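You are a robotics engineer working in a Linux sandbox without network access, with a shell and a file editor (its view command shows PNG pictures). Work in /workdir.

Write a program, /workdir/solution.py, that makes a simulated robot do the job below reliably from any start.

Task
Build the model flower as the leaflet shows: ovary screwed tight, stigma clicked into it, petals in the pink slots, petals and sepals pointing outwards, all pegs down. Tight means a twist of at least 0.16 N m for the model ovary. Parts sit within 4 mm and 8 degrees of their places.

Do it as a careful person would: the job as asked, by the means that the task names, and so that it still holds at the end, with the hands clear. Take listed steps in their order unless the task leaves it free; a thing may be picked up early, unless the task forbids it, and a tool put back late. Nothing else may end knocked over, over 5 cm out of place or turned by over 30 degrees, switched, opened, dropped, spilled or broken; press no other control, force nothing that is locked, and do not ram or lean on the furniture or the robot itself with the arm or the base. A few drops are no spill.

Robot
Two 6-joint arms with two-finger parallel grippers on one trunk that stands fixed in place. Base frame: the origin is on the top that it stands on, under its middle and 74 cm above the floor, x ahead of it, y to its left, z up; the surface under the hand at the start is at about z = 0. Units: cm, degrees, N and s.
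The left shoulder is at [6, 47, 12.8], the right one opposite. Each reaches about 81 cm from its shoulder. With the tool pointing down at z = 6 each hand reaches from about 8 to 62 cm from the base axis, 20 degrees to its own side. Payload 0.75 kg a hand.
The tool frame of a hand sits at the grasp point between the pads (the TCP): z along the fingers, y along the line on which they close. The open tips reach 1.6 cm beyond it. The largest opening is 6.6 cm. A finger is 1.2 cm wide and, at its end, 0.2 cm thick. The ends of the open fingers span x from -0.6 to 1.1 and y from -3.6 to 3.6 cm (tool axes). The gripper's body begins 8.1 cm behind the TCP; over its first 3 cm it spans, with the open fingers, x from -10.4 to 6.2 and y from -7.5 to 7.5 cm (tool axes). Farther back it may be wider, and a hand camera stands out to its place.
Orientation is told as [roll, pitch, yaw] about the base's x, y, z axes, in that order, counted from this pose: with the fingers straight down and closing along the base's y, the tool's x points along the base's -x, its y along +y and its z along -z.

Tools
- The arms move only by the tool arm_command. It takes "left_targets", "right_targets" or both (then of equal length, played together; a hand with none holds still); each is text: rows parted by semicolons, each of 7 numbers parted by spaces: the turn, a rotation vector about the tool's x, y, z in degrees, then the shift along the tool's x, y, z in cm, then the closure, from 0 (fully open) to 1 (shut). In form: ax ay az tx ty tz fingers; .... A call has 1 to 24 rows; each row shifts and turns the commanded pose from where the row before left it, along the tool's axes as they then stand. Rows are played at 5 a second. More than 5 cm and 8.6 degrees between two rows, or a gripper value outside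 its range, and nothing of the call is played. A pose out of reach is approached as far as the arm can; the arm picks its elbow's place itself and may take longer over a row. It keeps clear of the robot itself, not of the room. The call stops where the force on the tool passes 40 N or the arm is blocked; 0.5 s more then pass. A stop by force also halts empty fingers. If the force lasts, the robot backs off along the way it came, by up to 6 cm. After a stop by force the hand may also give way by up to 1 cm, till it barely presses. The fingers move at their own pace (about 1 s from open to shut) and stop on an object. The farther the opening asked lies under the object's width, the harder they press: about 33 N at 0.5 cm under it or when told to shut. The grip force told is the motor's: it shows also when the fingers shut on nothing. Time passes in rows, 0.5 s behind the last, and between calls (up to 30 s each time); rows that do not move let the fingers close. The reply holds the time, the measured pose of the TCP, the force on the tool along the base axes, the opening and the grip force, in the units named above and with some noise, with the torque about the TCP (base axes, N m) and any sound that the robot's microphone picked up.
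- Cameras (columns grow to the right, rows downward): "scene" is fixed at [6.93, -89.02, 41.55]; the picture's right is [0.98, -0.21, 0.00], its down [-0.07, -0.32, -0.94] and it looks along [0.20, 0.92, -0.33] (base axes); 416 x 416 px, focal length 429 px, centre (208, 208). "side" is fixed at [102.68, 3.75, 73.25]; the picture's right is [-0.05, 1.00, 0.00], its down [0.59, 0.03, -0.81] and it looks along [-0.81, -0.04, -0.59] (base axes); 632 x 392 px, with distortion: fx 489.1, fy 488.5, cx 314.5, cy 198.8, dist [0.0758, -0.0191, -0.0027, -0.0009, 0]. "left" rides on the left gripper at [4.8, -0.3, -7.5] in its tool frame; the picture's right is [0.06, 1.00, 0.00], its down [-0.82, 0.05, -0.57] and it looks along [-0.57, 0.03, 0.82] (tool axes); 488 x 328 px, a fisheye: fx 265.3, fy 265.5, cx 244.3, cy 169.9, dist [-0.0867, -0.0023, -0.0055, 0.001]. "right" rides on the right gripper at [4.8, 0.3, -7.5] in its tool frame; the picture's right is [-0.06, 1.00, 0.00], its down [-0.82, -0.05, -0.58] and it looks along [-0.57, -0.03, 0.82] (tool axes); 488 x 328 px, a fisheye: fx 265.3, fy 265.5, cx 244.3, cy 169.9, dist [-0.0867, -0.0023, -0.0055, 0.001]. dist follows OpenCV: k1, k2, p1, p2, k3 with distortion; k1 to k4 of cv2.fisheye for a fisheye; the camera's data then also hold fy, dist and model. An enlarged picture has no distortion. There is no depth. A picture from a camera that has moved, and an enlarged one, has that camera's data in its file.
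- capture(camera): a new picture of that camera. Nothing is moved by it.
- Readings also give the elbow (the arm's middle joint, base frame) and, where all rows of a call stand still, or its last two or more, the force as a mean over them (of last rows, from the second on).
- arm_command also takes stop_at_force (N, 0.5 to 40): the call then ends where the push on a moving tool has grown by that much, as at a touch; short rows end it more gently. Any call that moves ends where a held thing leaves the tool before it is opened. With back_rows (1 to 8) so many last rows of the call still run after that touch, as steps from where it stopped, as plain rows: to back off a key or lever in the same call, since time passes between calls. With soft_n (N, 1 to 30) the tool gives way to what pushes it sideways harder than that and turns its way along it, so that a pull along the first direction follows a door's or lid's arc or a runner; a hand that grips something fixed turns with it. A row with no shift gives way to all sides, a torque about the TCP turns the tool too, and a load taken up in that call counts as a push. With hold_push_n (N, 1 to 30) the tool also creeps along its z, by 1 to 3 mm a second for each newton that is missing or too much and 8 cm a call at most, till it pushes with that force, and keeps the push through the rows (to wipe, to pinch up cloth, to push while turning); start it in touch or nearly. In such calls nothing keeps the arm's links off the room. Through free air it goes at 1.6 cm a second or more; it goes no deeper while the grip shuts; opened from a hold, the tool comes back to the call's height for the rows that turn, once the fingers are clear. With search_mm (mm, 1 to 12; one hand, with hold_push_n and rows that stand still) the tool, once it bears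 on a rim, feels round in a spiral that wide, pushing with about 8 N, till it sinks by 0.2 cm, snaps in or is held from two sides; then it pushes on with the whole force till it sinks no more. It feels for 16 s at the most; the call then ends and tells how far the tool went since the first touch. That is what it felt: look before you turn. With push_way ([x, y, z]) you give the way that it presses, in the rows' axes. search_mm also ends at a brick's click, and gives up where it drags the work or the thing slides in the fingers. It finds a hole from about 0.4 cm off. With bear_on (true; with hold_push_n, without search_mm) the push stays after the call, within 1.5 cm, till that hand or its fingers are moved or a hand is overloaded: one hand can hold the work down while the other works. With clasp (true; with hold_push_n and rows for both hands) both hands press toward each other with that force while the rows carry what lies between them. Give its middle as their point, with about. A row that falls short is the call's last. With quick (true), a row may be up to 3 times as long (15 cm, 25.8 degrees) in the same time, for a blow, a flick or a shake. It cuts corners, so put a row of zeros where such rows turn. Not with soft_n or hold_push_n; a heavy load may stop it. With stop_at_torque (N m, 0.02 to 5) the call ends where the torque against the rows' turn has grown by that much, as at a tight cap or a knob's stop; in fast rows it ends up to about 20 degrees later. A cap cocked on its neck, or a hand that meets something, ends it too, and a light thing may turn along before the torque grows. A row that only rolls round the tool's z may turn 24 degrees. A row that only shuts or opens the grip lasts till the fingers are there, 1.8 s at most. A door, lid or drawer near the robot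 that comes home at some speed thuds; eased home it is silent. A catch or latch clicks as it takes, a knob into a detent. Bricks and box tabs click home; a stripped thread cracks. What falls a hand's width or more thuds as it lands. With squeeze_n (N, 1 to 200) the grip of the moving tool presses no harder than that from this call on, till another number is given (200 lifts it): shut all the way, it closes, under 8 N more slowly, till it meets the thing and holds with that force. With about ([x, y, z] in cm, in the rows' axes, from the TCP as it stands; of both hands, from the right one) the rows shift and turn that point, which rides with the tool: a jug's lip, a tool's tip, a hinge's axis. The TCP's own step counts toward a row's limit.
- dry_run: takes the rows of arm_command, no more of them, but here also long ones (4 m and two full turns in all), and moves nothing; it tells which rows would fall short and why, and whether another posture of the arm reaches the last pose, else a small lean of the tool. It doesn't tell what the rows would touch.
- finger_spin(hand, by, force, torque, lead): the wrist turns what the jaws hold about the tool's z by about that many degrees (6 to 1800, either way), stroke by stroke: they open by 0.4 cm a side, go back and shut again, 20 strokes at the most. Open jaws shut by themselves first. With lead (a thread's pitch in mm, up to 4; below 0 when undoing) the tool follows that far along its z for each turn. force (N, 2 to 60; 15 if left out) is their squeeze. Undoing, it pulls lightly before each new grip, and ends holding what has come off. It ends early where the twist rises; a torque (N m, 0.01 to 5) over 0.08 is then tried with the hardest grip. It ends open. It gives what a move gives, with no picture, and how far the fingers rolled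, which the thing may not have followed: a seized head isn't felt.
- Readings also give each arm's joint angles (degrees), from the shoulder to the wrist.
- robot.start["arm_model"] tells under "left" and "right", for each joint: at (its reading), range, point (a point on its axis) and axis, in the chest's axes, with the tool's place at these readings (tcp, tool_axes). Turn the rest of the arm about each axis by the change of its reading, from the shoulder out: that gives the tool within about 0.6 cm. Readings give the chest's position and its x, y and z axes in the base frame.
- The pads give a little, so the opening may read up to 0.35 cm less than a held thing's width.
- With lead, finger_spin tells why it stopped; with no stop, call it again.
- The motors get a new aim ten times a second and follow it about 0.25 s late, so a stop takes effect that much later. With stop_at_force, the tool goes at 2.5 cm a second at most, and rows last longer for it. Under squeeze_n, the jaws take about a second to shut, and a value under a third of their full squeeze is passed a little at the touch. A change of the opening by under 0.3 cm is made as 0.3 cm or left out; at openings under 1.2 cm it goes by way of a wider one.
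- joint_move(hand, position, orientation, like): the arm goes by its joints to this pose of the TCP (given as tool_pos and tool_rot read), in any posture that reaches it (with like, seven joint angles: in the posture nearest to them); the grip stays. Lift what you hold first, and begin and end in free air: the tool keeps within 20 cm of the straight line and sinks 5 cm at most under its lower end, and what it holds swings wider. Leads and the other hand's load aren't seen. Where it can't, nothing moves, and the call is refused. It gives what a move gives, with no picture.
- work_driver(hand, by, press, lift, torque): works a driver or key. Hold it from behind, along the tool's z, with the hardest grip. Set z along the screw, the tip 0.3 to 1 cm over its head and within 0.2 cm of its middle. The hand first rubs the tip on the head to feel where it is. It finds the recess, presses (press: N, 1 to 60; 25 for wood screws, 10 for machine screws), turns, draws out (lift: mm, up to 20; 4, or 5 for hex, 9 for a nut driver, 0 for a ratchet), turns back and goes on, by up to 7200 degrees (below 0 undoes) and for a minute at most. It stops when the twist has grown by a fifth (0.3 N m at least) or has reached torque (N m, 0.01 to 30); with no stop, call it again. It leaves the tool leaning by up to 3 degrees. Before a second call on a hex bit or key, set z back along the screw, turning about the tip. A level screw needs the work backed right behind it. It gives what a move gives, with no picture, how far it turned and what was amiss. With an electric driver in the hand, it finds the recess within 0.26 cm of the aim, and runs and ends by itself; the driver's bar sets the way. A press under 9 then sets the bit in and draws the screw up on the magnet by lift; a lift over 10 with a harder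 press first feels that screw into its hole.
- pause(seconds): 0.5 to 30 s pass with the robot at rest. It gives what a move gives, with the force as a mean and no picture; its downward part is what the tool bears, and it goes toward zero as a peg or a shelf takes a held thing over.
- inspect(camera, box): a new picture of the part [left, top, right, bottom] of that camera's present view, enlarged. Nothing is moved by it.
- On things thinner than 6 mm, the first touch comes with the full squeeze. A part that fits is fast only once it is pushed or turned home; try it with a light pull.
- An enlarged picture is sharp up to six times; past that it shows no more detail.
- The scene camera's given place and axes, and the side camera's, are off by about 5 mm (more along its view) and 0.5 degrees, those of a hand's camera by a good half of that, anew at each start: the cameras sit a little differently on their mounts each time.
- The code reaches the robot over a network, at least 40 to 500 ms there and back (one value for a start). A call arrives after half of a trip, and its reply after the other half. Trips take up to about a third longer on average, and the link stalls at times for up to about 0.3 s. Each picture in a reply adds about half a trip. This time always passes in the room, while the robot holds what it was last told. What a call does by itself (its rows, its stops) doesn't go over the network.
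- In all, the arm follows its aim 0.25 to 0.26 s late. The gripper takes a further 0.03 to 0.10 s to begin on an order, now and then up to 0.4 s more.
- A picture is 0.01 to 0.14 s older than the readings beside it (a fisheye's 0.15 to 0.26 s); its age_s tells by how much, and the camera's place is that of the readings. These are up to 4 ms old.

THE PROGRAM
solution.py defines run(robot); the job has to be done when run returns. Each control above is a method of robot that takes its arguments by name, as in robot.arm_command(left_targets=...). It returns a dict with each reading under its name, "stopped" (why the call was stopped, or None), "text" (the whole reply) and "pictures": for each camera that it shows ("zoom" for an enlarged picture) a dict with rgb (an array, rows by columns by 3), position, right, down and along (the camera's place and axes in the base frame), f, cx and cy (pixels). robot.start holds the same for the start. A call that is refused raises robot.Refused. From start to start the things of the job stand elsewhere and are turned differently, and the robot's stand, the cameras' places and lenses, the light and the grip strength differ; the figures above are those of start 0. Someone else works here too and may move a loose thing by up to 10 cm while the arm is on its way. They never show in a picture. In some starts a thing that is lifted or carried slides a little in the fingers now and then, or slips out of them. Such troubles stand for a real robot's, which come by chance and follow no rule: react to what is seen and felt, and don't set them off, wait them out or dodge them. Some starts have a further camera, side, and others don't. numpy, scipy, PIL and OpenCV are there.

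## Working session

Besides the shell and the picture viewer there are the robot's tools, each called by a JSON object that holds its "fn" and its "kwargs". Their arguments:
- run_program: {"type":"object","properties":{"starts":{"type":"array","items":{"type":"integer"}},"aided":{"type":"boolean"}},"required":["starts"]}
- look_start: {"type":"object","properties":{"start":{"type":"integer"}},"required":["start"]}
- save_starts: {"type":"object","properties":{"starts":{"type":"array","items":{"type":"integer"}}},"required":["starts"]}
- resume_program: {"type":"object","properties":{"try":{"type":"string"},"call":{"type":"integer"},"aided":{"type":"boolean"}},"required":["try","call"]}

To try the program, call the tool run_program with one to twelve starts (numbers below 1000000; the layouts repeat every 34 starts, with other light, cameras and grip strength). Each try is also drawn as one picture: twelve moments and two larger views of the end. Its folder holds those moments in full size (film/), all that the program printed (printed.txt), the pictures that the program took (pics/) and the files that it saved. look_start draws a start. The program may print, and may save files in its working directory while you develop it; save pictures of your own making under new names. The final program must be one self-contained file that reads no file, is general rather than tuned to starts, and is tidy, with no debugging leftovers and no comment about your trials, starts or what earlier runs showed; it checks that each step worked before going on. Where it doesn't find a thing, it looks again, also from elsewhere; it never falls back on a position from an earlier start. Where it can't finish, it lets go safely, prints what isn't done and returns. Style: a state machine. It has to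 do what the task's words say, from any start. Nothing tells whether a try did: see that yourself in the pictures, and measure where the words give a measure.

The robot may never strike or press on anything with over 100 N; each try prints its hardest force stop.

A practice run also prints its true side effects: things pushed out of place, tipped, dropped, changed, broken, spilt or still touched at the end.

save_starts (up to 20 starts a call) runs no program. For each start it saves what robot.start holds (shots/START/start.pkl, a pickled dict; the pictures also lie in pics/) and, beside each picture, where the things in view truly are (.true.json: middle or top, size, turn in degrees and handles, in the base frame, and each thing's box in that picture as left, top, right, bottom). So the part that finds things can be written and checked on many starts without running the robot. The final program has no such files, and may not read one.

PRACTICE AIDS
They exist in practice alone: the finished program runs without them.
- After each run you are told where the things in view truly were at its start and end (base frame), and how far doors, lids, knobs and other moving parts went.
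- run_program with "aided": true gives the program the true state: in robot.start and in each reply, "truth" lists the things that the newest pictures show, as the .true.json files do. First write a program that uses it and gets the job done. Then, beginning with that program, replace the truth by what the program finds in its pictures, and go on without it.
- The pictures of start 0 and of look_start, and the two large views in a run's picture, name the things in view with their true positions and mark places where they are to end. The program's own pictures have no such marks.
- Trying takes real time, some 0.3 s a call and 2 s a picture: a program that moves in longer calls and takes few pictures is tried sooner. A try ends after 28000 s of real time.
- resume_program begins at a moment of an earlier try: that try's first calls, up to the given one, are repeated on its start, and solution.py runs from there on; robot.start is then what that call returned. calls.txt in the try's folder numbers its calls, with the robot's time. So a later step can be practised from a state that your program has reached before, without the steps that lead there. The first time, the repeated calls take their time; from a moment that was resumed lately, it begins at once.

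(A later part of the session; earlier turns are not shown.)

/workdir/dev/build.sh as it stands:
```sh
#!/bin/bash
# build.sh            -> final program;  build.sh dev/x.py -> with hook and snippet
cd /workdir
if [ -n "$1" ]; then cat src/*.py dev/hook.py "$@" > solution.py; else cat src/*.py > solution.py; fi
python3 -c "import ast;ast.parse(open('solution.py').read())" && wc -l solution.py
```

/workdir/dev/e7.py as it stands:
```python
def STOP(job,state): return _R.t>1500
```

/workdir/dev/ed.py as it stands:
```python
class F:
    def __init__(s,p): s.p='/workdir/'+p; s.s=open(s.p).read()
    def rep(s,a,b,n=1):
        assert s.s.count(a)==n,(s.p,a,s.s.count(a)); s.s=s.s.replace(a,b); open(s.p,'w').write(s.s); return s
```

```bash
cd /workdir; cat src/e_arm.py; cat dev/hook.py
```

```text
# ---------------------------------------------------------------- the arms

MOUNTS = {"left": twist([4.755, -0.285, -7.52, -28.08, -26.445, 83.65]),
          "right": twist([4.755, 0.285, -7.52, -26.865, -28.53, 90.22])}
WAIST, SHOULDER = np.eye(6, dtype=int)[:2]
STRAIGHT = 14  # the elbow's reading below which rows can't be relied on to bend it again


class Stopped(Exception):
    """A move ended before its last row."""


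class Arm:
    """One arm, moved by its joints. Poses and angles are the true ones, as far as the calibration knows them."""

    JITTER = np.array([0.09, 0.2, 0.28, 0.13, 0.25, 0.12])  # degrees by which a joint's small move may miss
    STIFFNESS = np.array([3.3, 3.3, 3.6, 1.2, 1.2, 1.0])  # N m a degree

    def __init__(self, robot, hand):
        self.robot, self.hand = robot, hand
        self.side = 1 if hand == "left" else -1
        self.chain = Chain(hand, robot.start)
        self.lens, self.mount, self.gains = robot.start["pictures"][hand], MOUNTS[hand], np.ones(3)
        self.offsets = np.zeros(6)
        self.lags = {way: np.zeros(6) for way in (-1, 0, 1)}
        self.closure, self.sure, self.heard = 0.0, False, ""
        self.note(robot.start)
        self.aim = self.read
        self.gains = self.view(straightened(self.lens)).gains()

    # What the arm reads

    def note(self, reply):
        turned = Rotation.from_euler("xyz", reply[self.hand + "_tool_rot"], degrees=True).as_matrix()
        self.read = self.chain.inverse(pose(turned @ FINGERS_DOWN, reply[self.hand + "_tool_pos"]))
        angles = np.delete(reply[self.hand + "_joint angles"], 2)
        if self.read is None or np.abs(self.read - angles).max() > 2:
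            self.read = angles
        self.opening, self.reply = reply[self.hand + "_gripper_width"], reply
        self.heard += str(reply.get("heard") or "")

    @property
    def joints(self):
        return self.read + self.offsets

    @property
    def tool(self):
        return self.chain.forward(self.joints)

    @property
    def torque(self):
        """The twist about the tool's z that the wrist puts out, its own friction included."""
        return -float(self.tool[:3, 2] @ self.reply[self.hand + "_torque"])

    def solve(self, T):
        """Joint angles for this pose of the tool, or None where they would be near a limit or a dead point."""
        q = self.chain.inverse(T)
        if q is None:
            return None
        read, (low, high) = q - self.offsets, self.chain.limits.T
        easy = self.bend(q) > 26 and q[2] < 165 and abs(q[3]) < 115 and min(q[4], read[4]) > 14
        return q if easy and (read > low + 3).all() and (read < high - 3).all() else None

    def lifted(self, q, rise):
        """Joint angles that take the hand up from q by so many cm, by turning the shoulder alone."""
        span = np.linalg.norm((self.chain.forward(q)[:3, 3] - self.chain.shoulder)[:2])
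        return q - math.degrees(rise / span) * SHOULDER

    def bend(self, q):
        """The elbow's angle at these joint angles: the true one or the one that is read, whichever is less."""
        return 0 if q is None else q[2] - max(0, self.offsets[2])

    def backed(self, distance):
        """Joint angles that draw the hand back along its fingers; near full stretch the shoulder lifts it instead."""
        q = self.chain.inverse(self.tool @ shift(-distance * EZ))
        return q if self.bend(q) > 24 else self.lifted(self.joints, distance)

    # Pictures

    def view(self, picture):
        return View(picture, self.tool @ self.mount, self.gains, fingers_at(self.tool, self.opening))

    def look(self):
        return self.view(straightened(self.robot.capture(camera=self.hand)["pictures"][self.hand]))

    def zoom(self, points, pad=1.0):
        """An enlarged view that holds these points and a pad of some centimetres round them."""
        local = apply(inv(self.tool @ self.mount), points)
        local[:, 2] = np.maximum(local[:, 2], 1.0)
        px = cv2.fisheye.projectPoints(local[:, None], np.zeros(3), np.zeros(3), lens_matrix(self.lens),
                                       np.array(self.lens["dist"]))[0][:, 0]
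        pad = pad * self.lens["f"] / np.linalg.norm(local, axis=1).min()
        rows, columns = self.lens["rgb"].shape[:2]
        frame_low, frame_high = np.array([(columns - rows) / 2 - 20, 0]), np.array([(columns + rows) / 2 + 20, rows])
        low = np.clip(px.min(0) - pad, frame_low, frame_high - 80)
        high = np.clip(px.max(0) + pad, low + 80, frame_high)
        box = [int(v) for v in (*low, *high)]
        return self.view(self.robot.inspect(camera=self.hand, box=box)["pictures"]["zoom"])

    # Moves

    def aim_for(self, q, ways):
        """The aim at which joints that move in these ways (-1, 0, 1) come to rest at q, against weight and friction."""
        elbow, wrist, _ = self.chain.links(q)
        sag = 0.02 * sum(np.linalg.norm((p - self.chain.shoulder)[:2]) for p in (elbow, wrist))
        friction = np.array([0.28, 0.3 + 0.35 * sag, 0.45, 0.15, 0.15, 0.25])
        learnt = np.array([self.lags[way][k] for k, way in enumerate(ways)])
        return q - self.offsets - np.array([0, sag, 0.5, 0, 0, 0]) + ways * friction - learnt

    def learn(self, q, ways):
        for k, (way, miss) in enumerate(zip(ways, np.clip(self.joints - q, -0.8, 0.8))):
            if way:
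                self.lags[way][k] += 0.35 * miss
                self.lags[-way][k] += 0.1 * miss
        self.lags = {way: np.clip(lag, -1.2, 1.2) for way, lag in self.lags.items()}
        self.lags[0] = (self.lags[1] + self.lags[-1]) / 2

    def play(self, aims, **options):
        """Sends joint aims as rows; an aim that is too far for one row takes several."""
        longest, fine = np.array([4.4, 7.6]) * (3 if options.get("quick") else 1), [self.aim]
        for aim in aims:
            count = int((gap(self.chain.forward(fine[-1]), self.chain.forward(aim)) / longest).max()) + 1
            fine += [*np.linspace(fine[-1], aim, count + 1)[1:]]
        for k in range(0, len(fine) - 1, 24):
            poses = [self.chain.forward(q) for q in fine[k:k + 25]]
            moves = [untwist(inv(a) @ b) for a, b in zip(poses, poses[1:])]
            rows = ";".join(" ".join(f"{v:.5f}" for v in (*move[3:], *move[:3], self.closure)) for move in moves)
            self.note(self.robot.arm_command(**{self.hand + "_targets": rows}, **options))
            self.aim = fine[k + len(moves)]
            if self.reply["stopped"] or "out of reach" in self.reply["text"] or self.read[2] < STRAIGHT:
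                self.lose_aim()
                raise Stopped(self.reply["stopped"] or "out of reach")

    def lose_aim(self):
        self.aim, self.sure = self.aim_for(self.joints, np.zeros(6, int)), False

    def regain_aim(self):
        """Makes the commanded pose known again, and bends a stretched elbow; the hand must be in free air."""
        if not self.sure:
            self.lose_aim()
            if self.aim[2] < 22:
                self.aim = self.lifted(self.aim + (34 - self.aim[2]) * np.array([0, -0.5, 1, 0, -0.5, 0]), 4)
            T = self.chain.forward(self.aim)
            angles = Rotation.from_matrix(T[:3, :3] @ FINGERS_DOWN).as_euler("xyz", degrees=True)
            self.note(self.robot.joint_move(hand=self.hand, position=T[:3, 3].tolist(), orientation=angles.tolist(),
                                            like=np.insert(self.aim, 2, 0).tolist()))
            self.sure = True

    def follow(self, path, pace=9.0, free=True, settle=2, **options):
        """Goes through these joint angles at up to pace cm a row, starting and ending gently."""
        corners = [self.joints, *path]
        fine = np.vstack([np.linspace(a, b, 12, endpoint=False) for a, b in zip(corners, corners[1:])] + [path[-1]])
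        poses = [self.chain.forward(q) for q in fine]
        moves = np.array([gap(a, b) for a, b in zip(poses, poses[1:])]) / [1, 2]
        effort = np.cumsum([0, *np.maximum(moves.max(1), np.abs(np.diff(fine, axis=0)).max(1) / 2.2) / pace + 1e-6])
        for count in itertools.count(1):
            steps = np.minimum(1, np.minimum(np.arange(count) + 1, count - np.arange(count) - 0.4) / 2.2)
            if steps.sum() >= effort[-1]:
                break
        marks = np.cumsum(steps) * effort[-1] / steps.sum()
        ways, last, aims = np.zeros(6, int), self.joints, []
        for q in np.column_stack([np.interp(marks, effort, column) for column in fine.T]):
            moved = np.abs(q - last) > 0.12
            ways, last = np.where(moved, np.sign(q - last), ways).astype(int), np.where(moved, q, last)
            aims.append(self.aim_for(q, ways))
        self.play(aims + aims[-1:] * settle, quick=pace > 3.5, **options)
        if free:
            self.learn(path[-1], ways)

    def line(self, T, pace=3.0, free=True):
        """Moves the tool straight to this pose."""
        path = [self.chain.inverse(blend(self.tool, T, t)) for t in np.linspace(0, 1, 5)[1:]]
        if any(q is None for q in path):
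            raise Stopped("out of reach")
        self.follow(path, pace, free)

    def trim(self, T, point, bounds, tries=6):
        """Nudges the fewest joints until a point of the tool is where it would be at T.

        bounds holds the errors that may remain: sideways and upward in cm, and in degrees.
        """
        weights = 1 / np.repeat(bounds, (2, 1, 3))
        for attempt in range(tries + 1):
            q = self.joints
            error = self.miss(q, T, point) * weights
            if max(np.linalg.norm(error[:2]), abs(error[2]), np.linalg.norm(error[3:])) < 1:
                return True
            if attempt == tries:
                return False
            J = np.column_stack([error - self.miss(q + 0.01 * e, T, point) * weights for e in np.eye(6)]) / 0.01
            options = []
            for chosen in list(itertools.product((0, 1), repeat=6))[1:]:
                A = J * chosen
                change = np.linalg.lstsq(A, error, rcond=1e-6)[0] * chosen
                options.append((((error - A @ change) ** 2).sum() + ((A * self.JITTER) ** 2).sum(), change))
            change = min(options, key=lambda option: option[0])[1]
            change *= min(1, 5 / np.abs(change).max())
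            ways = np.sign(change).astype(int)
            aim = self.aim_for(q + change, ways)
            count = int(np.abs(change).max() / 2) + 1
            self.play([self.aim + (aim - self.aim) * (k + 1) / count for k in range(count)])
            self.learn(q + change, ways)

    def lower(self, distance, pace=0.5):
        """Moves the hand down by so many cm, or up, by turning the shoulder alone."""
        aim = self.aim.copy()
        aim[1] = self.aim_for(self.lifted(self.joints, -distance), SHOULDER * (1 if distance > 0 else -1))[1]
        self.play([*np.linspace(self.aim, aim, int(abs(aim[1] - self.aim[1]) / pace) + 2)[1:], aim])

    def push(self, newtons):
        """Bears down by that much more, by shifting each joint's aim as far as the joint would give way."""
        rises = [self.chain.forward(self.joints + 0.01 * e)[2, 3] - self.tool[2, 3] for e in np.eye(6)]
        self.play([self.aim - newtons * np.array(rises) / 100 / math.radians(0.01) / self.STIFFNESS] * 2)

    def relax(self):
        """Stops bearing on whatever the hand touches."""
        self.play([*np.linspace(self.aim, self.aim_for(self.joints, np.zeros(6, int)), 4)[1:]], quick=True)

    def miss(self, q, T, point):
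        here = self.chain.forward(q)
        return np.concatenate([apply(T, point) - apply(here, point), rotvec(T[:3, :3] @ here[:3, :3].T)])

    def set_opening(self, opening):
        """The fingers go to this opening with the next move."""
        self.closure = float(np.clip(1 - opening / 6.6, 0, 1))

    def grip(self, opening, **options):
        self.set_opening(opening)
        self.play([self.aim], **options)


def calibrate(arms, sightings):
    """Sets the arms' joint offsets and camera mounts from sightings of the disc.

    A sighting holds an arm, its readings, and the disc's pose in its camera's axes.
    Gives the disc's pose and the misfit of the sightings, which is about 1 if they agree.
    """
    spreads = np.array([1.2, 0.5, 0.5, 3.5, 3.5, 3.5, 0.25, 0.25, 0.25, 0.3, 0.3, 0.3])
    arm, read, seen = sightings[0]
    first = arm.chain.forward(read + arm.offsets) @ arm.mount @ seen

    def disc(x):
        return pose(rot_z(azimuth(first[:3, 0]) + x[2]), [first[0, 3] + x[0], first[1, 3] + x[1], DISC_LEVEL])

    def residuals(x):
        errors = dict(zip(arms, x[3:].reshape(-1, 12)))
        found = [error / spreads for error in errors.values()]
        for arm, read, seen in sightings:
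            T = arm.chain.forward(read + errors[arm][:6]) @ MOUNTS[arm.hand] @ twist(errors[arm][6:]) @ seen
            found.append(untwist(inv(disc(x)) @ nearest_spoke(T, disc(x))) / np.repeat((0.05, 0.2), 3))
        return np.concatenate(found)

    result = least_squares(residuals, np.zeros(3 + 12 * len(arms)))
    for arm, error in zip(arms, result.x[3:].reshape(-1, 12)):
        arm.offsets, arm.mount = error[:6], MOUNTS[arm.hand] @ twist(error[6:])
    return disc(result.x), math.sqrt(2 * result.cost / (6 * len(sightings)))


def nearest_spoke(T, like):
    """The disc looks the same every fifth of a turn; this is the one of its poses that is nearest to another."""
    return min((T @ spoke for spoke in SPOKES), key=lambda option: gap(option, like)[1])


# ---- development hook (not part of the final program)
import glob, pickle as _pickle, time as _time, base64 as _b64, traceback as _tb
np.set_printoptions(precision=2, suppress=True, linewidth=170)
_log = open('log.txt', 'w')
def L(*a):
    print(f"[{_R.n} {_R.t:.0f}]", *[round(float(x), 2) if isinstance(x, (float, np.floating)) else x for x in a], file=_log, flush=True)
EXPOSE = {}
def _expose(o, camera=None):
    for name, p in o.get('pictures', {}).items():
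        g = EXPOSE.get(camera if name == 'zoom' else name)
        if g:
            rng = np.random.default_rng(1); x = p['rgb'].astype(np.float32); soft = cv2.GaussianBlur(x, (0, 0), 1.0)
            x = np.minimum((cv2.medianBlur(p['rgb'], 3) * .5 + .5 * x) * g, 255) + rng.normal(0, 2 if g > 1 else 2.5, x.shape)
            p['rgb'] = np.clip(x, 0, 255).astype(np.uint8)
    return o
class Rec:
    def __init__(s, robot):
        global _R; _R = s
        s._r = robot; s.start = _expose(robot.start); s.Refused = robot.Refused; s.truth = robot.start.get('truth')
        s._f = open('calls.pkl', 'wb'); _pickle.dump(robot.start, s._f); s.t = 0; s.n = 0; s.npic = 0
    def __getattr__(s, name):
        def call(**kw):
            s.n += 1
            try: o = _expose(getattr(s._r, name)(**kw), kw.get('camera'))
            except s.Refused as e:
                _pickle.dump((name, kw, str(e)), s._f); s._f.flush(); raise
            _pickle.dump((name, kw, o), s._f); s._f.flush(); s.t = o.get('t', s.t); s.truth = o.get('truth', s.truth)
            s.npic += name in ('capture', 'inspect')
            txt = o.get('text', '')
            for line in txt.splitlines():
                if 'sound' in line.lower() or 'heard' in line.lower(): L('SOUND', line)
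            if o.get('stopped'): L('STOPPED', o['stopped'])
            return o
        return call
def _overlay(v, things, others=(), text=''):
    im = np.clip(v.image, 0, 255).astype(np.uint8)[..., ::-1].copy(); hid = v.triangles([*others, *v.blockers])
    for S, T in things:
        o = Outline(v, S, T, hid, 240, True)
        if len(o.spots) < 3: continue
        d, c = find_edges(v, o.spots, o.normals, o.tints, 2, o.outer)
        for s, cc, ou in zip(o.spots, c, o.outer):
            cv2.circle(im, tuple(np.round(s * 4).astype(int).tolist()), 3, ((255, 255, 255) if cc > .08 else (0, 0, 255)) if ou else (255, 200, 0), -1, cv2.LINE_AA, 2)
    cv2.putText(im, text, (4, 16), 0, .5, (0, 255, 255)); return im
_last = {}
_Fit_init = Fit.__init__
def _fit_init(s, shapes, guess, views, reach, doubt=(1, 1, 1, 20, 20, 20), others=(), riders=(), *a, **k):
    _Fit_init(s, shapes, guess, views, reach, doubt, others, riders, *a, **k); _last['fits'] = _last.get('fits', [])[-40:] + [(s, guess, others, list(views[0].blockers) if views else [])]
Fit.__init__ = _fit_init
def _sight(name):
    f = getattr(Job, name)
    def g(s, *a, **k):
        _last['fits'] = []; o = f(s, *a, **k)
        if _last['fits']:
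            fit, guess, others, blockers = max(_last['fits'], key=lambda x: x[0].trust(*(MARKS.tints if name == 'sight_stand' else x[0].shapes[0].tints[:1]))); v = fit.views[0]
            L('   ', name, *([a[0].kind.name, o] if name == 'sight_fitted' else [] if name == 'sight_part' else [o]), 'pic', _R.npic, f'q {fit.quality:.2f} t {fit.trust(*(MARKS.tints if name == "sight_stand" else fit.shapes[0].tints[:1])):.2f} seen {fit.seen:.2f} n{len(_last["fits"])}', untwist(inv(_last['fits'][0][1] @ fit.pivot) @ fit.pose @ fit.pivot))
            keep = v.blockers; v.blockers = blockers
            cv2.imwrite(f'o{_R.npic:03d}_{name[6:]}{len(glob.glob("o%03d_%s*" % (_R.npic, name[6:]))) or ""}.jpg', _overlay(v, [(S, fit.pose) for S in fit.shapes], [*others, *((S, fit.pose @ T) for S, T in fit.riders)], f'{_R.npic} {name} {fit.quality:.2f}')); v.blockers = keep
        return o
    setattr(Job, name, g)
for _n in dir(Job):
    if _n.startswith('sight_'): _sight(_n)
_trim = Arm.trim
def _trim2(s, T, point, bounds, *a, **k):
    n = _R.n; e = s.miss(s.joints, T, point); o = _trim(s, T, point, bounds, *a, **k)
    L('    trim', _R.n - n, o, e, '->', s.miss(s.joints, T, point)); return o
Arm.trim = _trim2
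def _gname(g): return f"{azimuth(g.tool[:3,1])-90:.0f}/{angle_between(g.tool[:3,2],-EZ):.0f}"
REGAIN = False
def _dump(job):
    K = lambda p: (p.kind.name, p.pose, [(f.arm.hand, p.kind.grasps.index(f.grasp)) for f in p.failures], p.moves)
    d = dict(arms={a.hand: {k: v for k, v in a.__dict__.items() if k not in ('robot', 'reply', 'lens')} for a in job.arms}, lens={a.hand: {k: (v if k != 'rgb' else v.shape) for k, v in a.lens.items()} for a in job.arms},
             scene=(job.scene.stand, job.scene.leaflet, job.scene.boards, [K(p) for p in job.scene.loose], [K(p) for p in job.scene.fitted]),
             job={k: v for k, v in job.__dict__.items() if k not in ('robot', 'arms', 'scene', 'arm', 'parked', 'plan', 'visits', 'abandoned')}, arm=job.arm.hand, parked=[a.hand for a in job.parked], n=_R.n)
    for a in d['arms'].values(): a['chain'] = dict(a['chain'].__dict__)
    p = job.plan
    d['plan'] = p and (K(p.part), p.pick.arm.hand, p.part.kind.grasps.index(p.pick.grasp), p.pick.tool, None if p.seat is None else [s is p.seat for s in p.part.kind.seats].index(True), p.spot, p.place)
    return d
def _load(robot, d):
    job = Job.__new__(Job); job.robot = robot; job.arms = []; job.__dict__.update(tight=True, clicked=False, inspected=False, drags=[.09])
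    for h in HANDS:
        a = Arm.__new__(Arm); a.heard = ''; a.reply = robot.start; a.__dict__.update(d['arms'][h]); c = Chain.__new__(Chain); c.__dict__.update(a.chain); a.chain = c
        if 'gains' not in d['arms'][h] or REGAIN: a.gains = Arm(robot, h).gains
        a.robot = robot; a.lens = dict(d['lens'][h]); a.lens['rgb'] = np.zeros(a.lens['rgb'], np.uint8); job.arms.append(a)
    def P(t): p = Part(KINDS[t[0]], t[1]); p.moves = t[3]; p.failures = [Move(0, A[h], p.kind.grasps[g]) for h, g in (t[2] or [])] if not isinstance(t[2], int) else []; return p
    A = {a.hand: a for a in job.arms}; sc = job.scene = Scene(job.arms); sc.stand, sc.leaflet, sc.boards = d['scene'][:3]; sc.loose = [P(t) for t in d['scene'][3]]; sc.fitted = [P(t) for t in d['scene'][4]]
    job.__dict__.update(d['job']); job.arm = A[d['arm']]; job.parked = {A[h] for h in d['parked']}; job.visits = collections.Counter(); job.abandoned = set(); job.plan = None
    if d['plan']:
        t, h, g, tool, seat, spot = d['plan'][:6]; part = next((p for p in sc.loose + sc.fitted if p.kind.name == t[0] and np.allclose(p.pose, t[1])), None) or P(t)
        job.plan = Plan(0, part, Move(0, A[h], part.kind.grasps[g], tool), None if seat is None else part.kind.seats[seat], spot); job.plan.place = d['plan'][6] if len(d['plan']) > 6 else tool @ (np.eye(4) if job.held is None else job.held)
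    return job
def STOP(job, state): return False
def drive(job, state):
    sf = open('states.pkl', 'wb')
    while state is not None and not STOP(job, state):
        name = state.__name__; _pickle.dump((name, _dump(job)), sf); sf.flush(); t0 = _time.process_time()
        L(name.upper(), *([job.plan.part.kind.name, job.plan.part.centre.round(1), job.plan.part.pose[2, :3].round(1), job.plan.pick.arm.hand, _gname(job.plan.pick.grasp), job.plan.cost, 'RELAY' if job.plan.seat is None else ''] if name == 'fetch' else []))
        state = job.step(state)
        if name in ('inspect', 'finish'): L('  fitted', collections.Counter(p.kind.name for p in job.scene.fitted), 'loose', [(p.kind.name, p.centre.round(1)) for p in job.scene.loose])
        if _time.process_time() - t0 > 4: L('  cpu', _time.process_time() - t0)
        if name == 'calibrate': L('  cal', job.scene.stand is not None and untwist(job.scene.stand), *[a.offsets for a in job.arms])
        if name == 'survey': L('  missing', {k.name: job.scene.missing(k) for k in KINDS.values() if job.scene.missing(k)}, 'boards', len(job.scene.boards), 'leaflet', job.scene.leaflet is not None)
        if name == 'fetch': L('    opening', job.arm.opening)
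    _pickle.dump((state and state.__name__, _dump(job)), sf); sf.flush(); L('END')
    return state
_print = print
def print(*a, **k):
    if 'file' not in k:
        _print(f"[{_R.n} {_R.t:.0f}]", *a, file=_log, flush=True)
        if str(a[0]).startswith(('not done', 'the flower')): _print(*a)
    else: _print(*a, **k)
RESUME = None
def run(robot):
    robot = Rec(robot)
    try:
        if RESUME is None: job = Job(robot); state = job.calibrate
        else:
            name, d = _pickle.loads(_b64.b64decode(RESUME)); job = _load(robot, d); state = getattr(job, name)
        AFTER(job, drive(job, state))
    except Exception:
        L(_tb.format_exc()); raise
    finally: _print('t', _R.t, 'calls', _R.n, 'pics', _R.npic)
def AFTER(job, state): pass
```

```bash
cd /workdir; cat src/f_scene.py; cat src/c_parts.py
```

```text
# ---------------------------------------------------------------- kinds of parts and ways to hold them

PAD = np.array([0.35, 0, 1.2])
SLACK, RELEASE = 0.55, 0.35  # room between each finger and a part on the way to it, and on letting go
GRAZE = 0.25  # the tips may come this much nearer to what lies under them than to other things


class Grasp:
    """The tool's pose in a part's axes, and the width of the part between the fingers."""

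    def __init__(self, tool, width, cost=0.0):
        self.tool, self.width, self.cost = tool, width, cost
        self.wide = min(6.6, width + 3.2)

    def fits(self, cloud):
        """Whether the fingers can shut without meeting another piece of the part."""
        x, y, z = apply(inv(self.tool), cloud).T
        x0, x1, inner, outer = (np.interp(z, FINGER[:, 0], column) for column in FINGER.T[1:])
        beside = np.abs(y) - self.width / 2
        return not ((z < TIP[2] + 0.1) & (x > x0 - 0.1) & (x < x1 + 0.1)
                    & (beside > inner + 0.08) & (beside < outer + SLACK + 0.1)).any()


class Kind:
    """One kind of part.

    holds: rows of azimuths, leans toward the camera's side, point of contact, width and cost of its grasps.
    rests: directions of the part that point up when it lies still, the handiest first.
    depth: how far it sinks into its seat. squeeze: the hardest grip that it gets, in N.
    Round parts are the same at any turn about their axis.
    """

    def __init__(self, name, shape, tints, grain, seats, depth, holds, rests, squeeze=200, is_round=False):
        self.name, self.shape, self.seats, self.depth, self.is_round = name, shape, seats, depth, is_round
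        self.rests, self.squeeze = unit(rests), squeeze
        self.looks = Looks([shape], tints, [EZ, *rests], range(0, 360, 15), grain)
        if is_round:
            self.looks.usual = np.array([*{tuple(R[:, 2].round(3)): R for R in self.looks.usual}.values()])
        self.cloud, self.coarse = shape.cloud(0.25), shape.cloud(0.9)
        self.foot = shape.vertices[:, 2].min() * EZ
        self.spins = [turn([0, 0, angle]) for angle in (range(0, 360, 15) if is_round else [0])]
        grasps = [Grasp(pose(rot_z(around) @ rot_y(-lean) @ FINGERS_DOWN, contact) @ shift(-PAD), width,
                        cost + min(1, (lean / 70) ** 2))
                  for arounds, leans, contact, width, cost in holds for around in arounds for lean in leans]
        self.grasps = [grasp for grasp in grasps if grasp.fits(self.cloud)]

    def tidy(self, T):
        """Turns a round part about its axis so that its x axis points up, or ahead if it stands."""
        return frame(T[:3, 2], EZ if abs(T[2, 2]) < 0.9 else EX, T[:3, 3]) if self.is_round else T

    def apart(self, A, B):
        """Distance and angle between two poses of a part."""
        distance = np.linalg.norm(apply(A, self.shape.centre) - apply(B, self.shape.centre))
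        return np.array([distance, angle_between(A[:3, 2], B[:3, 2]) if self.is_round else gap(A, B)[1]])

    def sits(self, T, seat):
        """Whether a part at this pose is in that seat. The ovary stands higher until it is screwed down."""
        distance, angle = self.apart(T, seat)
        return distance < (0.7 if self.name == "ovary" else 0.42) and angle < 7.5


LEANS = range(-50, 61, 10)
ASIDE = (-105, -90, -75, 75, 90, 105)
UNDER = range(120, 241, 20)
KINDS = {kind.name: kind for kind in [
    Kind("ovary", OVARY, ["lime"], 0.35, [np.eye(4)], 1.3,
         [([0], [*LEANS, *ASIDE, -135, -120, 120, 135, 180], (0, 0, 1.3), 3.6, 0)],
         [EZ, EX, -EZ], is_round=True),
    Kind("sepal", SEPAL, ["leaf"], 0.35, SEPAL_SEATS, 1.35,
         [([0, 180], LEANS, (-0.1, 0, 1.05), 1.4, 0), ([90, 270], LEANS, (0, 0, 1.35), 1.6, 0.5),
          ([0, 180], [*ASIDE, *UNDER], (-0.1, 0, 0.6), 1.4, 0), ([90, 270], [*ASIDE, *UNDER], (0, 0, -0.85), 1.0, 0),
          ([90, 270], ASIDE, (0, 0, 1.6), 1.6, 1)],
         [(-0.336, 0, 0.942), (0.247, 0.969, 0), (0.247, -0.969, 0), EX, (-0.207, 0, -0.978),
          (0.169, 0.932, 0.32), (0.169, -0.932, 0.32)]),
    Kind("petal", PETAL, ["pink"], 0.55, PETAL_SEATS, 1.35,
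         [([0, 180], LEANS, (-0.2, 0, 1.05), 1.4, 0),
          ([0, 180], [*ASIDE, *UNDER], (-0.2, 0, 0.6), 1.4, 0), ([90, 270], [*ASIDE, *UNDER], (0, 0, -0.85), 1.0, 0)],
         [(-0.509, 0, 0.861), (0.426, 0.905, 0), (0.426, -0.905, 0), (0.231, 0, -0.973),
          (-0.488, 0.318, 0.813), (-0.488, -0.318, 0.813), (-0.3, 0, 0.95)], squeeze=16),
    Kind("stigma", STIGMA, ["orange", "lime"], 0.3, [shift([0, 0, 4.3])], 1.15,
         [([0], [*LEANS, *ASIDE], (0, 0, 4.35), 1.82, 0), ([0], ASIDE, (0, 0, 2.0), 0.86, 3)],
         [(0.999, 0, -0.04)], is_round=True),
    Kind("stamen", STAMEN, ["yellow", "cream"], 0.3, STAMEN_SEATS, 1.35,
         [([0], [*LEANS, *ASIDE], (0, 0, 6.65), 1.3, 0), *(([0], ASIDE, (0, 0, z), 0.6, 3) for z in (1.9, 4.0))],
         [(0.999, 0, -0.03)], is_round=True)]}
BOARD_LOOKS = Looks([BOARD], ["wood"], [EZ], range(-24, 25, 3), 0.8, level=True)


class Part:
    """A part and its pose: in the room while it is loose, in the disc's axes once it is fitted."""

    def __init__(self, kind, T):
        self.kind, self.pose, self.failures, self.moves = kind, T, [], 0

    def bad_luck(self, hold):
        """Cost of trying a hold that is like those that have failed on this part."""
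        return sum(0.3 + 3 * (failed.arm is hold.arm) * math.exp(-(gap(failed.grasp.tool, hold.grasp.tool)[1] / 15) ** 2)
                   for failed in self.failures)

    @property
    def centre(self):
        return apply(self.pose, self.kind.shape.centre)


# ---------------------------------------------------------------- the scene and the room for the hand

class HandCloud:
    """Points on the hand; pads is the room that each of them wants round it."""

    def __init__(self, near, far, body):
        parts = []
        for side in (1, -1):
            finger = Shape([([[(x1, side * yi, z), (x0, side * yi, z), (x0, side * yo, z), (x1, side * yo, z)]
                              for z, x0, x1, yi, yo in FINGER], "dark")])
            fine, coarse = finger.cloud(near), finger.cloud(far)
            parts.append((np.vstack([fine[fine[:, 2] > -1], coarse[coarse[:, 2] <= -1]]), side, 0))
        for x0, x1, y, z0, z1 in HAND_BOXES:
            parts.append((Shape([(box_rings(x0, x1, -y, y, z0, z1), "dark")]).cloud(body), 0, 0.25 * body))
        self.points = np.vstack([points for points, _, _ in parts])
        self.sides = np.concatenate([np.full(len(points), side) for points, side, _ in parts])
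        self.pads = np.concatenate([pad + 0.035 * (TIP[2] - points[:, 2]) for points, _, pad in parts])

    def at(self, opening):
        return self.points + np.outer(self.sides * opening / 2, EY)


FINE_HAND, COARSE_HAND = HandCloud(0.35, 0.8, 2.4), HandCloud(1.0, 2.0, 3.6)


class Scene:
    """What is known of the things on the table."""

    def __init__(self, arms):
        self.arms, self.stand, self.leaflet = arms, None, None
        self.boards, self.loose, self.fitted = [], [], []

    def free_seats(self, kind):
        taken = [part.pose[:3, 3] for part in self.fitted if part.kind is kind]
        return [seat for seat in kind.seats if all(np.linalg.norm(seat[:3, 3] - p) > 1 for p in taken)]

    def missing(self, kind):
        return len(kind.seats) - sum(part.kind is kind for part in self.loose + self.fitted)

    def fitted_one(self, name):
        return next((part for part in self.fitted if part.kind.name == name), None)

    def adopt(self, kind, T):
        """Notes a part that was found at this pose, as fitted if that is one of the free seats."""
        seat = next((seat for seat in self.free_seats(kind) if kind.sits(T, self.stand @ seat)), None)
        if seat is None:
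            self.loose.append(Part(kind, self.settled(kind, T)))
        else:
            self.fitted.append(Part(kind, seat))

    def flower(self, without=None):
        """The fitted parts as posed shapes in the disc's axes."""
        return [(part.kind.shape, part.pose) for part in self.fitted if part is not without]

    def things(self, without=None):
        """The posed shapes that may hide something."""
        return [*((shape, self.stand) for shape in (DISC, MARKS, FOOT)), *((BOARD, T) for T in self.boards),
                *((shape, self.stand @ T) for shape, T in self.flower(without)),
                *((part.kind.shape, part.pose) for part in self.loose if part is not without)]

    def top(self):
        """The height of the flower as it is now."""
        return DISC_LEVEL + max([1.3, *(apply(T, shape.vertices)[:, 2].max() for shape, T in self.flower())])

    def solids(self, points):
        """Distance from the table, the boards, the leaflet, the stand and the robot's bases; below 0 inside."""
        found = points[:, 2]
        boxes = [(T, (11.5, 13, BOARD_LEVEL)) for T in (T @ shift(-BOARD_LEVEL * EZ) for T in self.boards)]
        if self.leaflet is not None:
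            boxes.append((self.leaflet @ LEAFLET_TILT @ shift([0.5, 0, 15]), (0.7, 21.3, 15.5)))
        for T, half in boxes:
            beyond = np.abs(apply(inv(T), points)) - half
            found = np.minimum(found, np.linalg.norm(np.maximum(beyond, 0), axis=1) + np.minimum(beyond.max(1), 0))
        drums = [(np.zeros(2), 5.6, -9, 9.0), (np.zeros(2), 2.6, -9, 99)]
        for arm in self.arms:
            drums += [(arm.chain.shoulder[:2], 10.7, -9, 9.0), (arm.chain.shoulder[:2], 6.5, -9, 32)]
        if self.stand is not None:
            drums += [(self.stand[:2, 3], 7.1, DISC_LEVEL - 2, DISC_LEVEL), (self.stand[:2, 3], 7.5, -9, 2.2),
                      (self.stand[:2, 3], 1.2, -9, DISC_LEVEL)]
        for (x, y), radius, low, high in drums:
            aside = np.hypot(points[:, 0] - x, points[:, 1] - y) - radius
            above = np.abs(points[:, 2] - (low + high) / 2) - (high - low) / 2
            distance = np.hypot(np.maximum(aside, 0), np.maximum(above, 0)) + np.minimum(np.maximum(aside, above), 0)
            found = np.minimum(found, distance)
        return found

    def search(self, kind, views, without=None):
        """A search for parts that distrusts poses in which they would reach into something solid."""
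        def oddness(T):
            return 0 if T[2, 2] > 0.97 else 0.3 * max(0, -self.solids(apply(T, kind.coarse)).min() - 0.5)

        return Search(kind.looks, views, self.things(without), oddness)

    def settled(self, kind, T):
        """A measured pose, moved up or down onto what the part rests on."""
        for board in self.boards:
            x, y, z = apply(inv(board), T[:3, 3])
            if abs(x) < 10.8 and abs(y) < 12.3 and abs(z) < 0.7 and T[2, 2] > 0.97:
                return kind.tidy(shift(-z * EZ) @ T)
        rises = np.arange(0, 0.71, 0.05)
        sunk = [max(0, -self.solids(apply(T, kind.cloud) + rise * EZ).min()) + 0.6 * rise for rise in rises]
        return kind.tidy(shift(rises[np.argmin(sunk)] * EZ) @ T)


class Room:
    """The free room in a scene, leaving one part out."""

    def __init__(self, scene, without=None):
        self.scene = scene
        clouds = [apply(part.pose, part.kind.cloud) for part in scene.loose if part is not without]
        clouds += [apply(scene.stand @ part.pose, part.kind.cloud) for part in scene.fitted if part is not without]
        self.tree = cKDTree(np.vstack([[(0, 0, -9)], *clouds]), balanced_tree=False)

    def parts(self, points, limit=2.5):
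        return np.minimum(self.tree.query(points, distance_upper_bound=limit)[0], limit)

    def around(self, points, limit=2.5):
        return np.minimum(self.parts(points, limit), self.scene.solids(points))

    def for_hand(self, *stages):
        """The least room round the hand at some stages, each a pose of the tool and an opening."""
        points = np.vstack([apply(tool, FINE_HAND.at(opening)) for tool, opening in stages])
        room = np.minimum(self.parts(points), self.scene.solids(points + GRAZE * EZ))
        return (room.reshape(len(stages), -1) - FINE_HAND.pads).min()

    def along(self, arm, path, load):
        """How much more room there is along a path of joint angles than is wanted; less is wanted at its ends."""
        steps = np.vstack([np.linspace(a, b, int(np.abs(b - a)[:3].max() / 2 + np.abs(b - a).max() / 12) + 2)
                           for a, b in zip(path, path[1:])])
        body = np.vstack([COARSE_HAND.at(arm.opening), load])
        points = np.array([apply(arm.chain.forward(q), body) for q in steps])
        from_ends = np.minimum(*(np.linalg.norm(points - points[k], axis=2) for k in (0, -1)))
        room = self.around(points.reshape(-1, 3), 3.5).reshape(from_ends.shape)
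        other = next(other for other in self.scene.arms if other is not arm)
        _, wrist, tool = other.chain.links(other.joints)
        for point, radius in ((wrist, 5), (apply(tool, [-2, 0, -10]), 9), (tool[:3, 3], 4)):
            room = np.minimum(room, np.linalg.norm(points - point, axis=2) - radius)
        wanted = np.minimum(3.0, 0.8 * np.minimum(room[0], room[-1]) + 0.2 * from_ends)
        return (room - wanted).min()

    def route(self, arm, goal, load=np.zeros((0, 3))):
        """Joint angles that lead to the goal, over the things in the way."""
        options = []
        for level in (0, 12, 17, 22, 26, 30, 35):
            ends = [raised(arm, q, load, level) for q in (arm.joints, goal)]
            path = [q for q in ends if q is not None] + [goal]
            options.append((self.along(arm, [arm.joints, *path], load), path))
            if options[-1][0] >= 0:
                break
        return max(options, key=lambda option: option[0])[1]


def raised(arm, q, load, level):
    """Joint angles that lift the hand and its load to this level, or None if they are above it."""
    T = arm.chain.forward(q)
    rise = level - apply(T, np.vstack([COARSE_HAND.points, load]))[:, 2].min()
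    return within_reach(arm, shift(rise * EZ) @ T) if rise > 1 else None


def within_reach(arm, T):
    """Joint angles for this pose, with the hand leaning out as far as it takes to get there."""
    outward = unit((T[:3, 3] - arm.chain.shoulder) * [1, 1, 0])
    for lean in (0, 6, 12, 20, 30, 45):
        q = arm.solve(pose(rot(lean * np.cross(outward, EZ)) @ T[:3, :3], T[:3, 3]))
        if q is not None:
            return q
    return None


# ---------------------------------------------------------------- the things of the job

BLOCK = square_rings([(0, 0.8, 0.7), (1.8, 0.8, 0.7), (2.0, 0.6, 0.5)])
PEG = square_rings([(-1.35, 0.38, 0.23), (-1.18, 0.5, 0.35), (0.1, 0.5, 0.35)])
SEPAL_BLADE = blade_rings([
    (0.6, 0.35, 0.63, 0.06), (1.2, 0.36, 1.06, 0.19), (1.9, 0.39, 1.38, 0.32), (2.6, 0.44, 1.54, 0.40),
    (3.3, 0.49, 1.51, 0.38), (4.0, 0.55, 1.30, 0.28), (4.7, 0.62, 0.93, 0.14), (5.3, 0.68, 0.53, 0.04),
    (5.86, 0.74, 0.13, 0)], 0.3)
PETAL_BLADE = blade_rings([
    (0.6, 1.05, 0.61, 0), (1.5, 1.23, 1.42, 0.07), (2.5, 1.53, 2.09, 0.19), (3.5, 1.91, 2.64, 0.32),
    (4.5, 2.35, 3.02, 0.41), (5.4, 2.75, 3.14, 0.43), (6.3, 3.12, 2.90, 0.36), (7.0, 3.35, 2.32, 0.23),
    (7.6, 3.5, 1.39, 0.09), (8.0, 3.56, 0.72, 0.01), (8.48, 3.59, 0.04, 0)], 0.3)
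SEPAL = Shape([(BLOCK, "leaf"), (PEG, "leaf"), (SEPAL_BLADE, "leaf")])
PETAL = Shape([(BLOCK, "pink"), (PEG, "pink"), (PETAL_BLADE, "pink")])
OVARY = Shape([(round_rings([(0, 1.8), (2.1, 1.8), (2.89, 1.31), (2.9, 0.86), (4.3, 0.86)]), "lime")])
STIGMA = Shape([
    (round_rings([(-1.15, 0.17), (-1.03, 0.255), (0, 0.255), (0, 0.75), (0.05, 0.75), (0.88, 0.43), (3.5, 0.43)], 14),
     "lime"),
    (round_rings([(3.48, 0.54), (3.76, 0.91), (4.69, 0.91), (4.97, 0.66)], 14), "orange")])
STAMEN = Shape([
    (round_rings([(-1.35, 0.15), (-1.2, 0.25), (0, 0.25), (0, 0.51), (0.39, 0.51), (0.96, 0.3), (5.42, 0.3)], 14),
     "cream"),
    (round_rings([(5.4, 0.43), (5.61, 0.65), (7.13, 0.65), (7.38, 0.42)], 14), "yellow")])

DISC_LEVEL = 11.2
BOARD_LEVEL = 1.8
SPOKES = [turn([0, 0, 72 * k]) for k in range(5)]
STAMEN_SEATS = [spoke @ shift([3.35, 0, 0]) for spoke in SPOKES]
SEPAL_SEATS = [spoke @ shift([5.7, 0, 0]) for spoke in SPOKES]
PETAL_SEATS = [spoke @ turn([0, 0, 36]) @ shift([5.075, 0, 0]) for spoke in SPOKES]
MARKS = Shape([(apply(seat, round_rings([(0, 0.7), (0.004, 0.7)], 14)), "yellow") for seat in STAMEN_SEATS]
              + [(apply(seat, square_rings([(0, 0.97, 0.817), (0.004, 0.97, 0.817)])), "pink")
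                 for seat in PETAL_SEATS])
DISC = Shape([(round_rings([(-2, 7.1), (0, 7.1)], 48), "green")])
FOOT = Shape([(round_rings([(-DISC_LEVEL, 7.5), (-9, 7.5), (-9, 1.2), (-2, 1.2)], 24), "green")])
BOARD = Shape([(square_rings([(-BOARD_LEVEL, 11.5, 13), (0, 11.5, 13)]), "wood")])
LEAFLET_TILT = turn([0, 31, 0])
LEAFLET = Shape([([apply(LEAFLET_TILT, [(0, y, 0), (0.3, y, 0), (0.3, y, 29.7), (0, y, 29.7)])
                   for y in np.linspace(-21.1, 21.1, 8)], "paper")])

# Cross sections of a finger in the tool's axes: z, least x, most x, inner y and outer y, from half the opening.
FINGER = np.array([(-8.1, -2.5, 2.9, 0.8, 2.6), (-7.0, -2.5, 2.9, 0.8, 2.6), (-5.6, -2.66, 2.9, 0.79, 2.6),
                   (-4.2, -2.36, 1.97, 0.61, 2.64), (-1.5, -1.33, 1.42, 0.31, 1.51), (1.6, -0.15, 0.85, 0, 0.13)])
FINGERS = {side: Shape([([[(x1, side * yi, z), (x0, side * yi, z), (x0, side * yo, z), (x1, side * yo, z)]
                          for z, x0, x1, yi, yo in FINGER[1:]], "dark")]) for side in (1, -1)}
TIP = np.array([0.35, 0, 1.6])
# Boxes round the rail, the camera, the housing and the wrist: least x, most x, half y, least z, most z.
HAND_BOXES = np.array([(-2.8, 2.9, 7.5, -11.2, -8.1), (2.5, 6.4, 1.5, -11, -7.0), (-11.5, -2.5, 3.7, -15.5, -8.1),
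                       (-3.8, 3.8, 4.0, -25, -11)])


def fingers_at(tool, opening):
    return [(shape, tool @ shift([0, side * opening / 2, 0])) for side, shape in FINGERS.items()]
```

```bash
cd /workdir; cat dev/t19.py | head -60; dev/build.sh dev/e7.py; (time OMP_NUM_THREADS=1 python3 dev/t19.py) 2>&1 | tail -50 | cut -c1-220
```

```text
from common import *
from multiprocessing import Pool
SC=pickle.load(open('dev/scenes2.pkl','rb'))
def gname(g): return f"{azimuth(g.tool[:3,1])-90:.0f}/{-math.degrees(math.atan2(np.cross(g.tool[:3,1],EZ)@g.tool[:3,2],-g.tool[2,2])):.0f}"
def make(k):
    P,L,boards,loose,st=SC[k]
    arms=[Arm(Still(st),h) for h in HANDS]; sc=Scene(arms); sc.stand,sc.leaflet,sc.boards=P,L,boards
    sc.loose=[Part(KINDS[n],sc.settled(KINDS[n],T)) for n,T in loose]; return sc
def dry(k):
    sc=make(k); t0=time.time(); out=f"{k} {[round(np.linalg.norm((sc.stand[:3,3]-a.chain.shoulder)[:2])) for a in sc.arms]}"
    for K in KINDS.values():
        line=[]
        if only and K.name not in only:
            for p,seat in zip([p for p in sc.loose if p.kind is K],K.seats): sc.loose.remove(p); sc.fitted.append(Part(K,seat))
            continue
        for it in range(14):
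            if not any(p.kind is K for p in sc.loose): break
            pl=Planner(sc,K).choose()
            if pl is None:
                line.append('NONE'+str([(p.centre.round(0),p.pose[2,:3].round(1)) for p in sc.loose if p.kind is K]).replace('array',''))
                for p,seat in zip([p for p in sc.loose if p.kind is K],sc.free_seats(K)): sc.loose.remove(p); sc.fitted.append(Part(K,seat))
                break
            if pl.cost>lim or pl.spot is not None: line.append(f"{pl.pick.arm.hand[0]}{gname(pl.pick.grasp)}:{pl.cost:.1f}{'' if pl.spot is None else 'R'}")
            if pl.spot is None: sc.loose.remove(pl.part); sc.fitted.append(Part(K,pl.seat))
            else: pl.part.pose=pl.spot
        if line: out+=' | '+K.name[:3]+' '+' '.join(line)
    return out+f' ({time.time()-t0:.0f}s)'
only=[a for a in sys.argv[1:] if a in KINDS]; lim=0 if len(only)==1 else 2.5
if __name__=='__main__':
    for o in Pool(2).imap(dry,[int(a) for a in sys.argv[1:] if a.isdigit()] or sorted(SC)): print(o,flush=True)
2249 solution.py
0 [62, 54] | ova l0/-60:2.7 | pet l0/-30:3.5 l0/-20:4.6R l-180/10:5.0R | sti r0/-105:9.2R (11s)
1 [55, 56] | ova l0/-105:7.1R | sep r90/40:4.1 r0/-40:5.3 r-90/50:5.0 (10s)
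2 [51, 53] | sep r-90/-50:2.8 | sti r0/50:14.6 (12s)
3 [48, 59] | ova l0/50:5.5 | sep r90/50:4.9 | sta r0/50:3.1 r0/-60:11.5R l0/50:3.9 (11s)
4 [56, 52] | ova l0/90:6.9R (11s)
5 [53, 52] | ova l0/50:2.9 (11s)
6 [54, 50] | sep r-90/105:13.9R r-90/50:5.5 r90/120:14.3R r90/40:6.2 (15s)
7 [54, 49] | ova l0/50:4.5 (11s)
8 [57, 53] | pet l0/-30:4.3 (10s)
9 [58, 54] | ova l0/90:7.2R | pet l0/-30:2.7 | sti r0/105:7.6R (13s)
10 [52, 52] (11s)
11 [51, 54] (11s)
12 [52, 51] (10s)
13 [50, 54] | ova l0/105:7.3R | pet l0/-0:3.9 (13s)
14 [55, 55] (10s)
15 [55, 49] (12s)
16 [46, 58] | ova l0/-60:4.7 | sti r0/50:2.9 | sta r0/50:5.1 r0/40:4.2 (10s)
17 [54, 54] | ova l0/50:2.6 (11s)
18 [56, 53] | pet l0/-40:4.4 (10s)
19 [54, 55] | sep r90/-40:6.3 | sti r0/50:4.5 (13s)
20 [56, 55] | pet l0/-0:4.0 (11s)
21 [51, 50] (13s)
22 [48, 56] | ova l0/-60:3.3 (10s)
23 [59, 53] | ova l0/-90:6.9R | pet l0/-20:4.7R (11s)
24 [50, 53] | ova l0/-60:4.5 | pet l0/-60:7.3R | sti r0/90:7.3R (12s)
25 [50, 59] | sta r0/50:2.6 r0/-60:11.6R l0/50:4.0 (9s)
26 [49, 53] | ova l0/75:7.3R | sep r-90/-30:5.6 r-90/90:11.1R r-90/50:5.5 (13s)
27 [57, 55] (11s)
28 [52, 54] | sep r-90/160:18.9R r90/-140:13.8R r-90/50:5.5 (12s)
29 [56, 51] (10s)
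30 [53, 53] (11s)
31 [56, 52] | ova l0/50:3.8 | sti r0/-105:20.0R (14s)
32 [62, 49] | sep r90/-30:3.3 | pet l0/-40:6.4 l0/-30:4.0 (11s)
33 [50, 61] | ova l0/75:7.1R | sti r0/105:9.0R | sta r0/50:3.7 r0/50:2.5 r0/50:11.5R l0/50:3.9 (11s)

real	3m18.551s
user	6m18.924s
sys	0m0.721s
```

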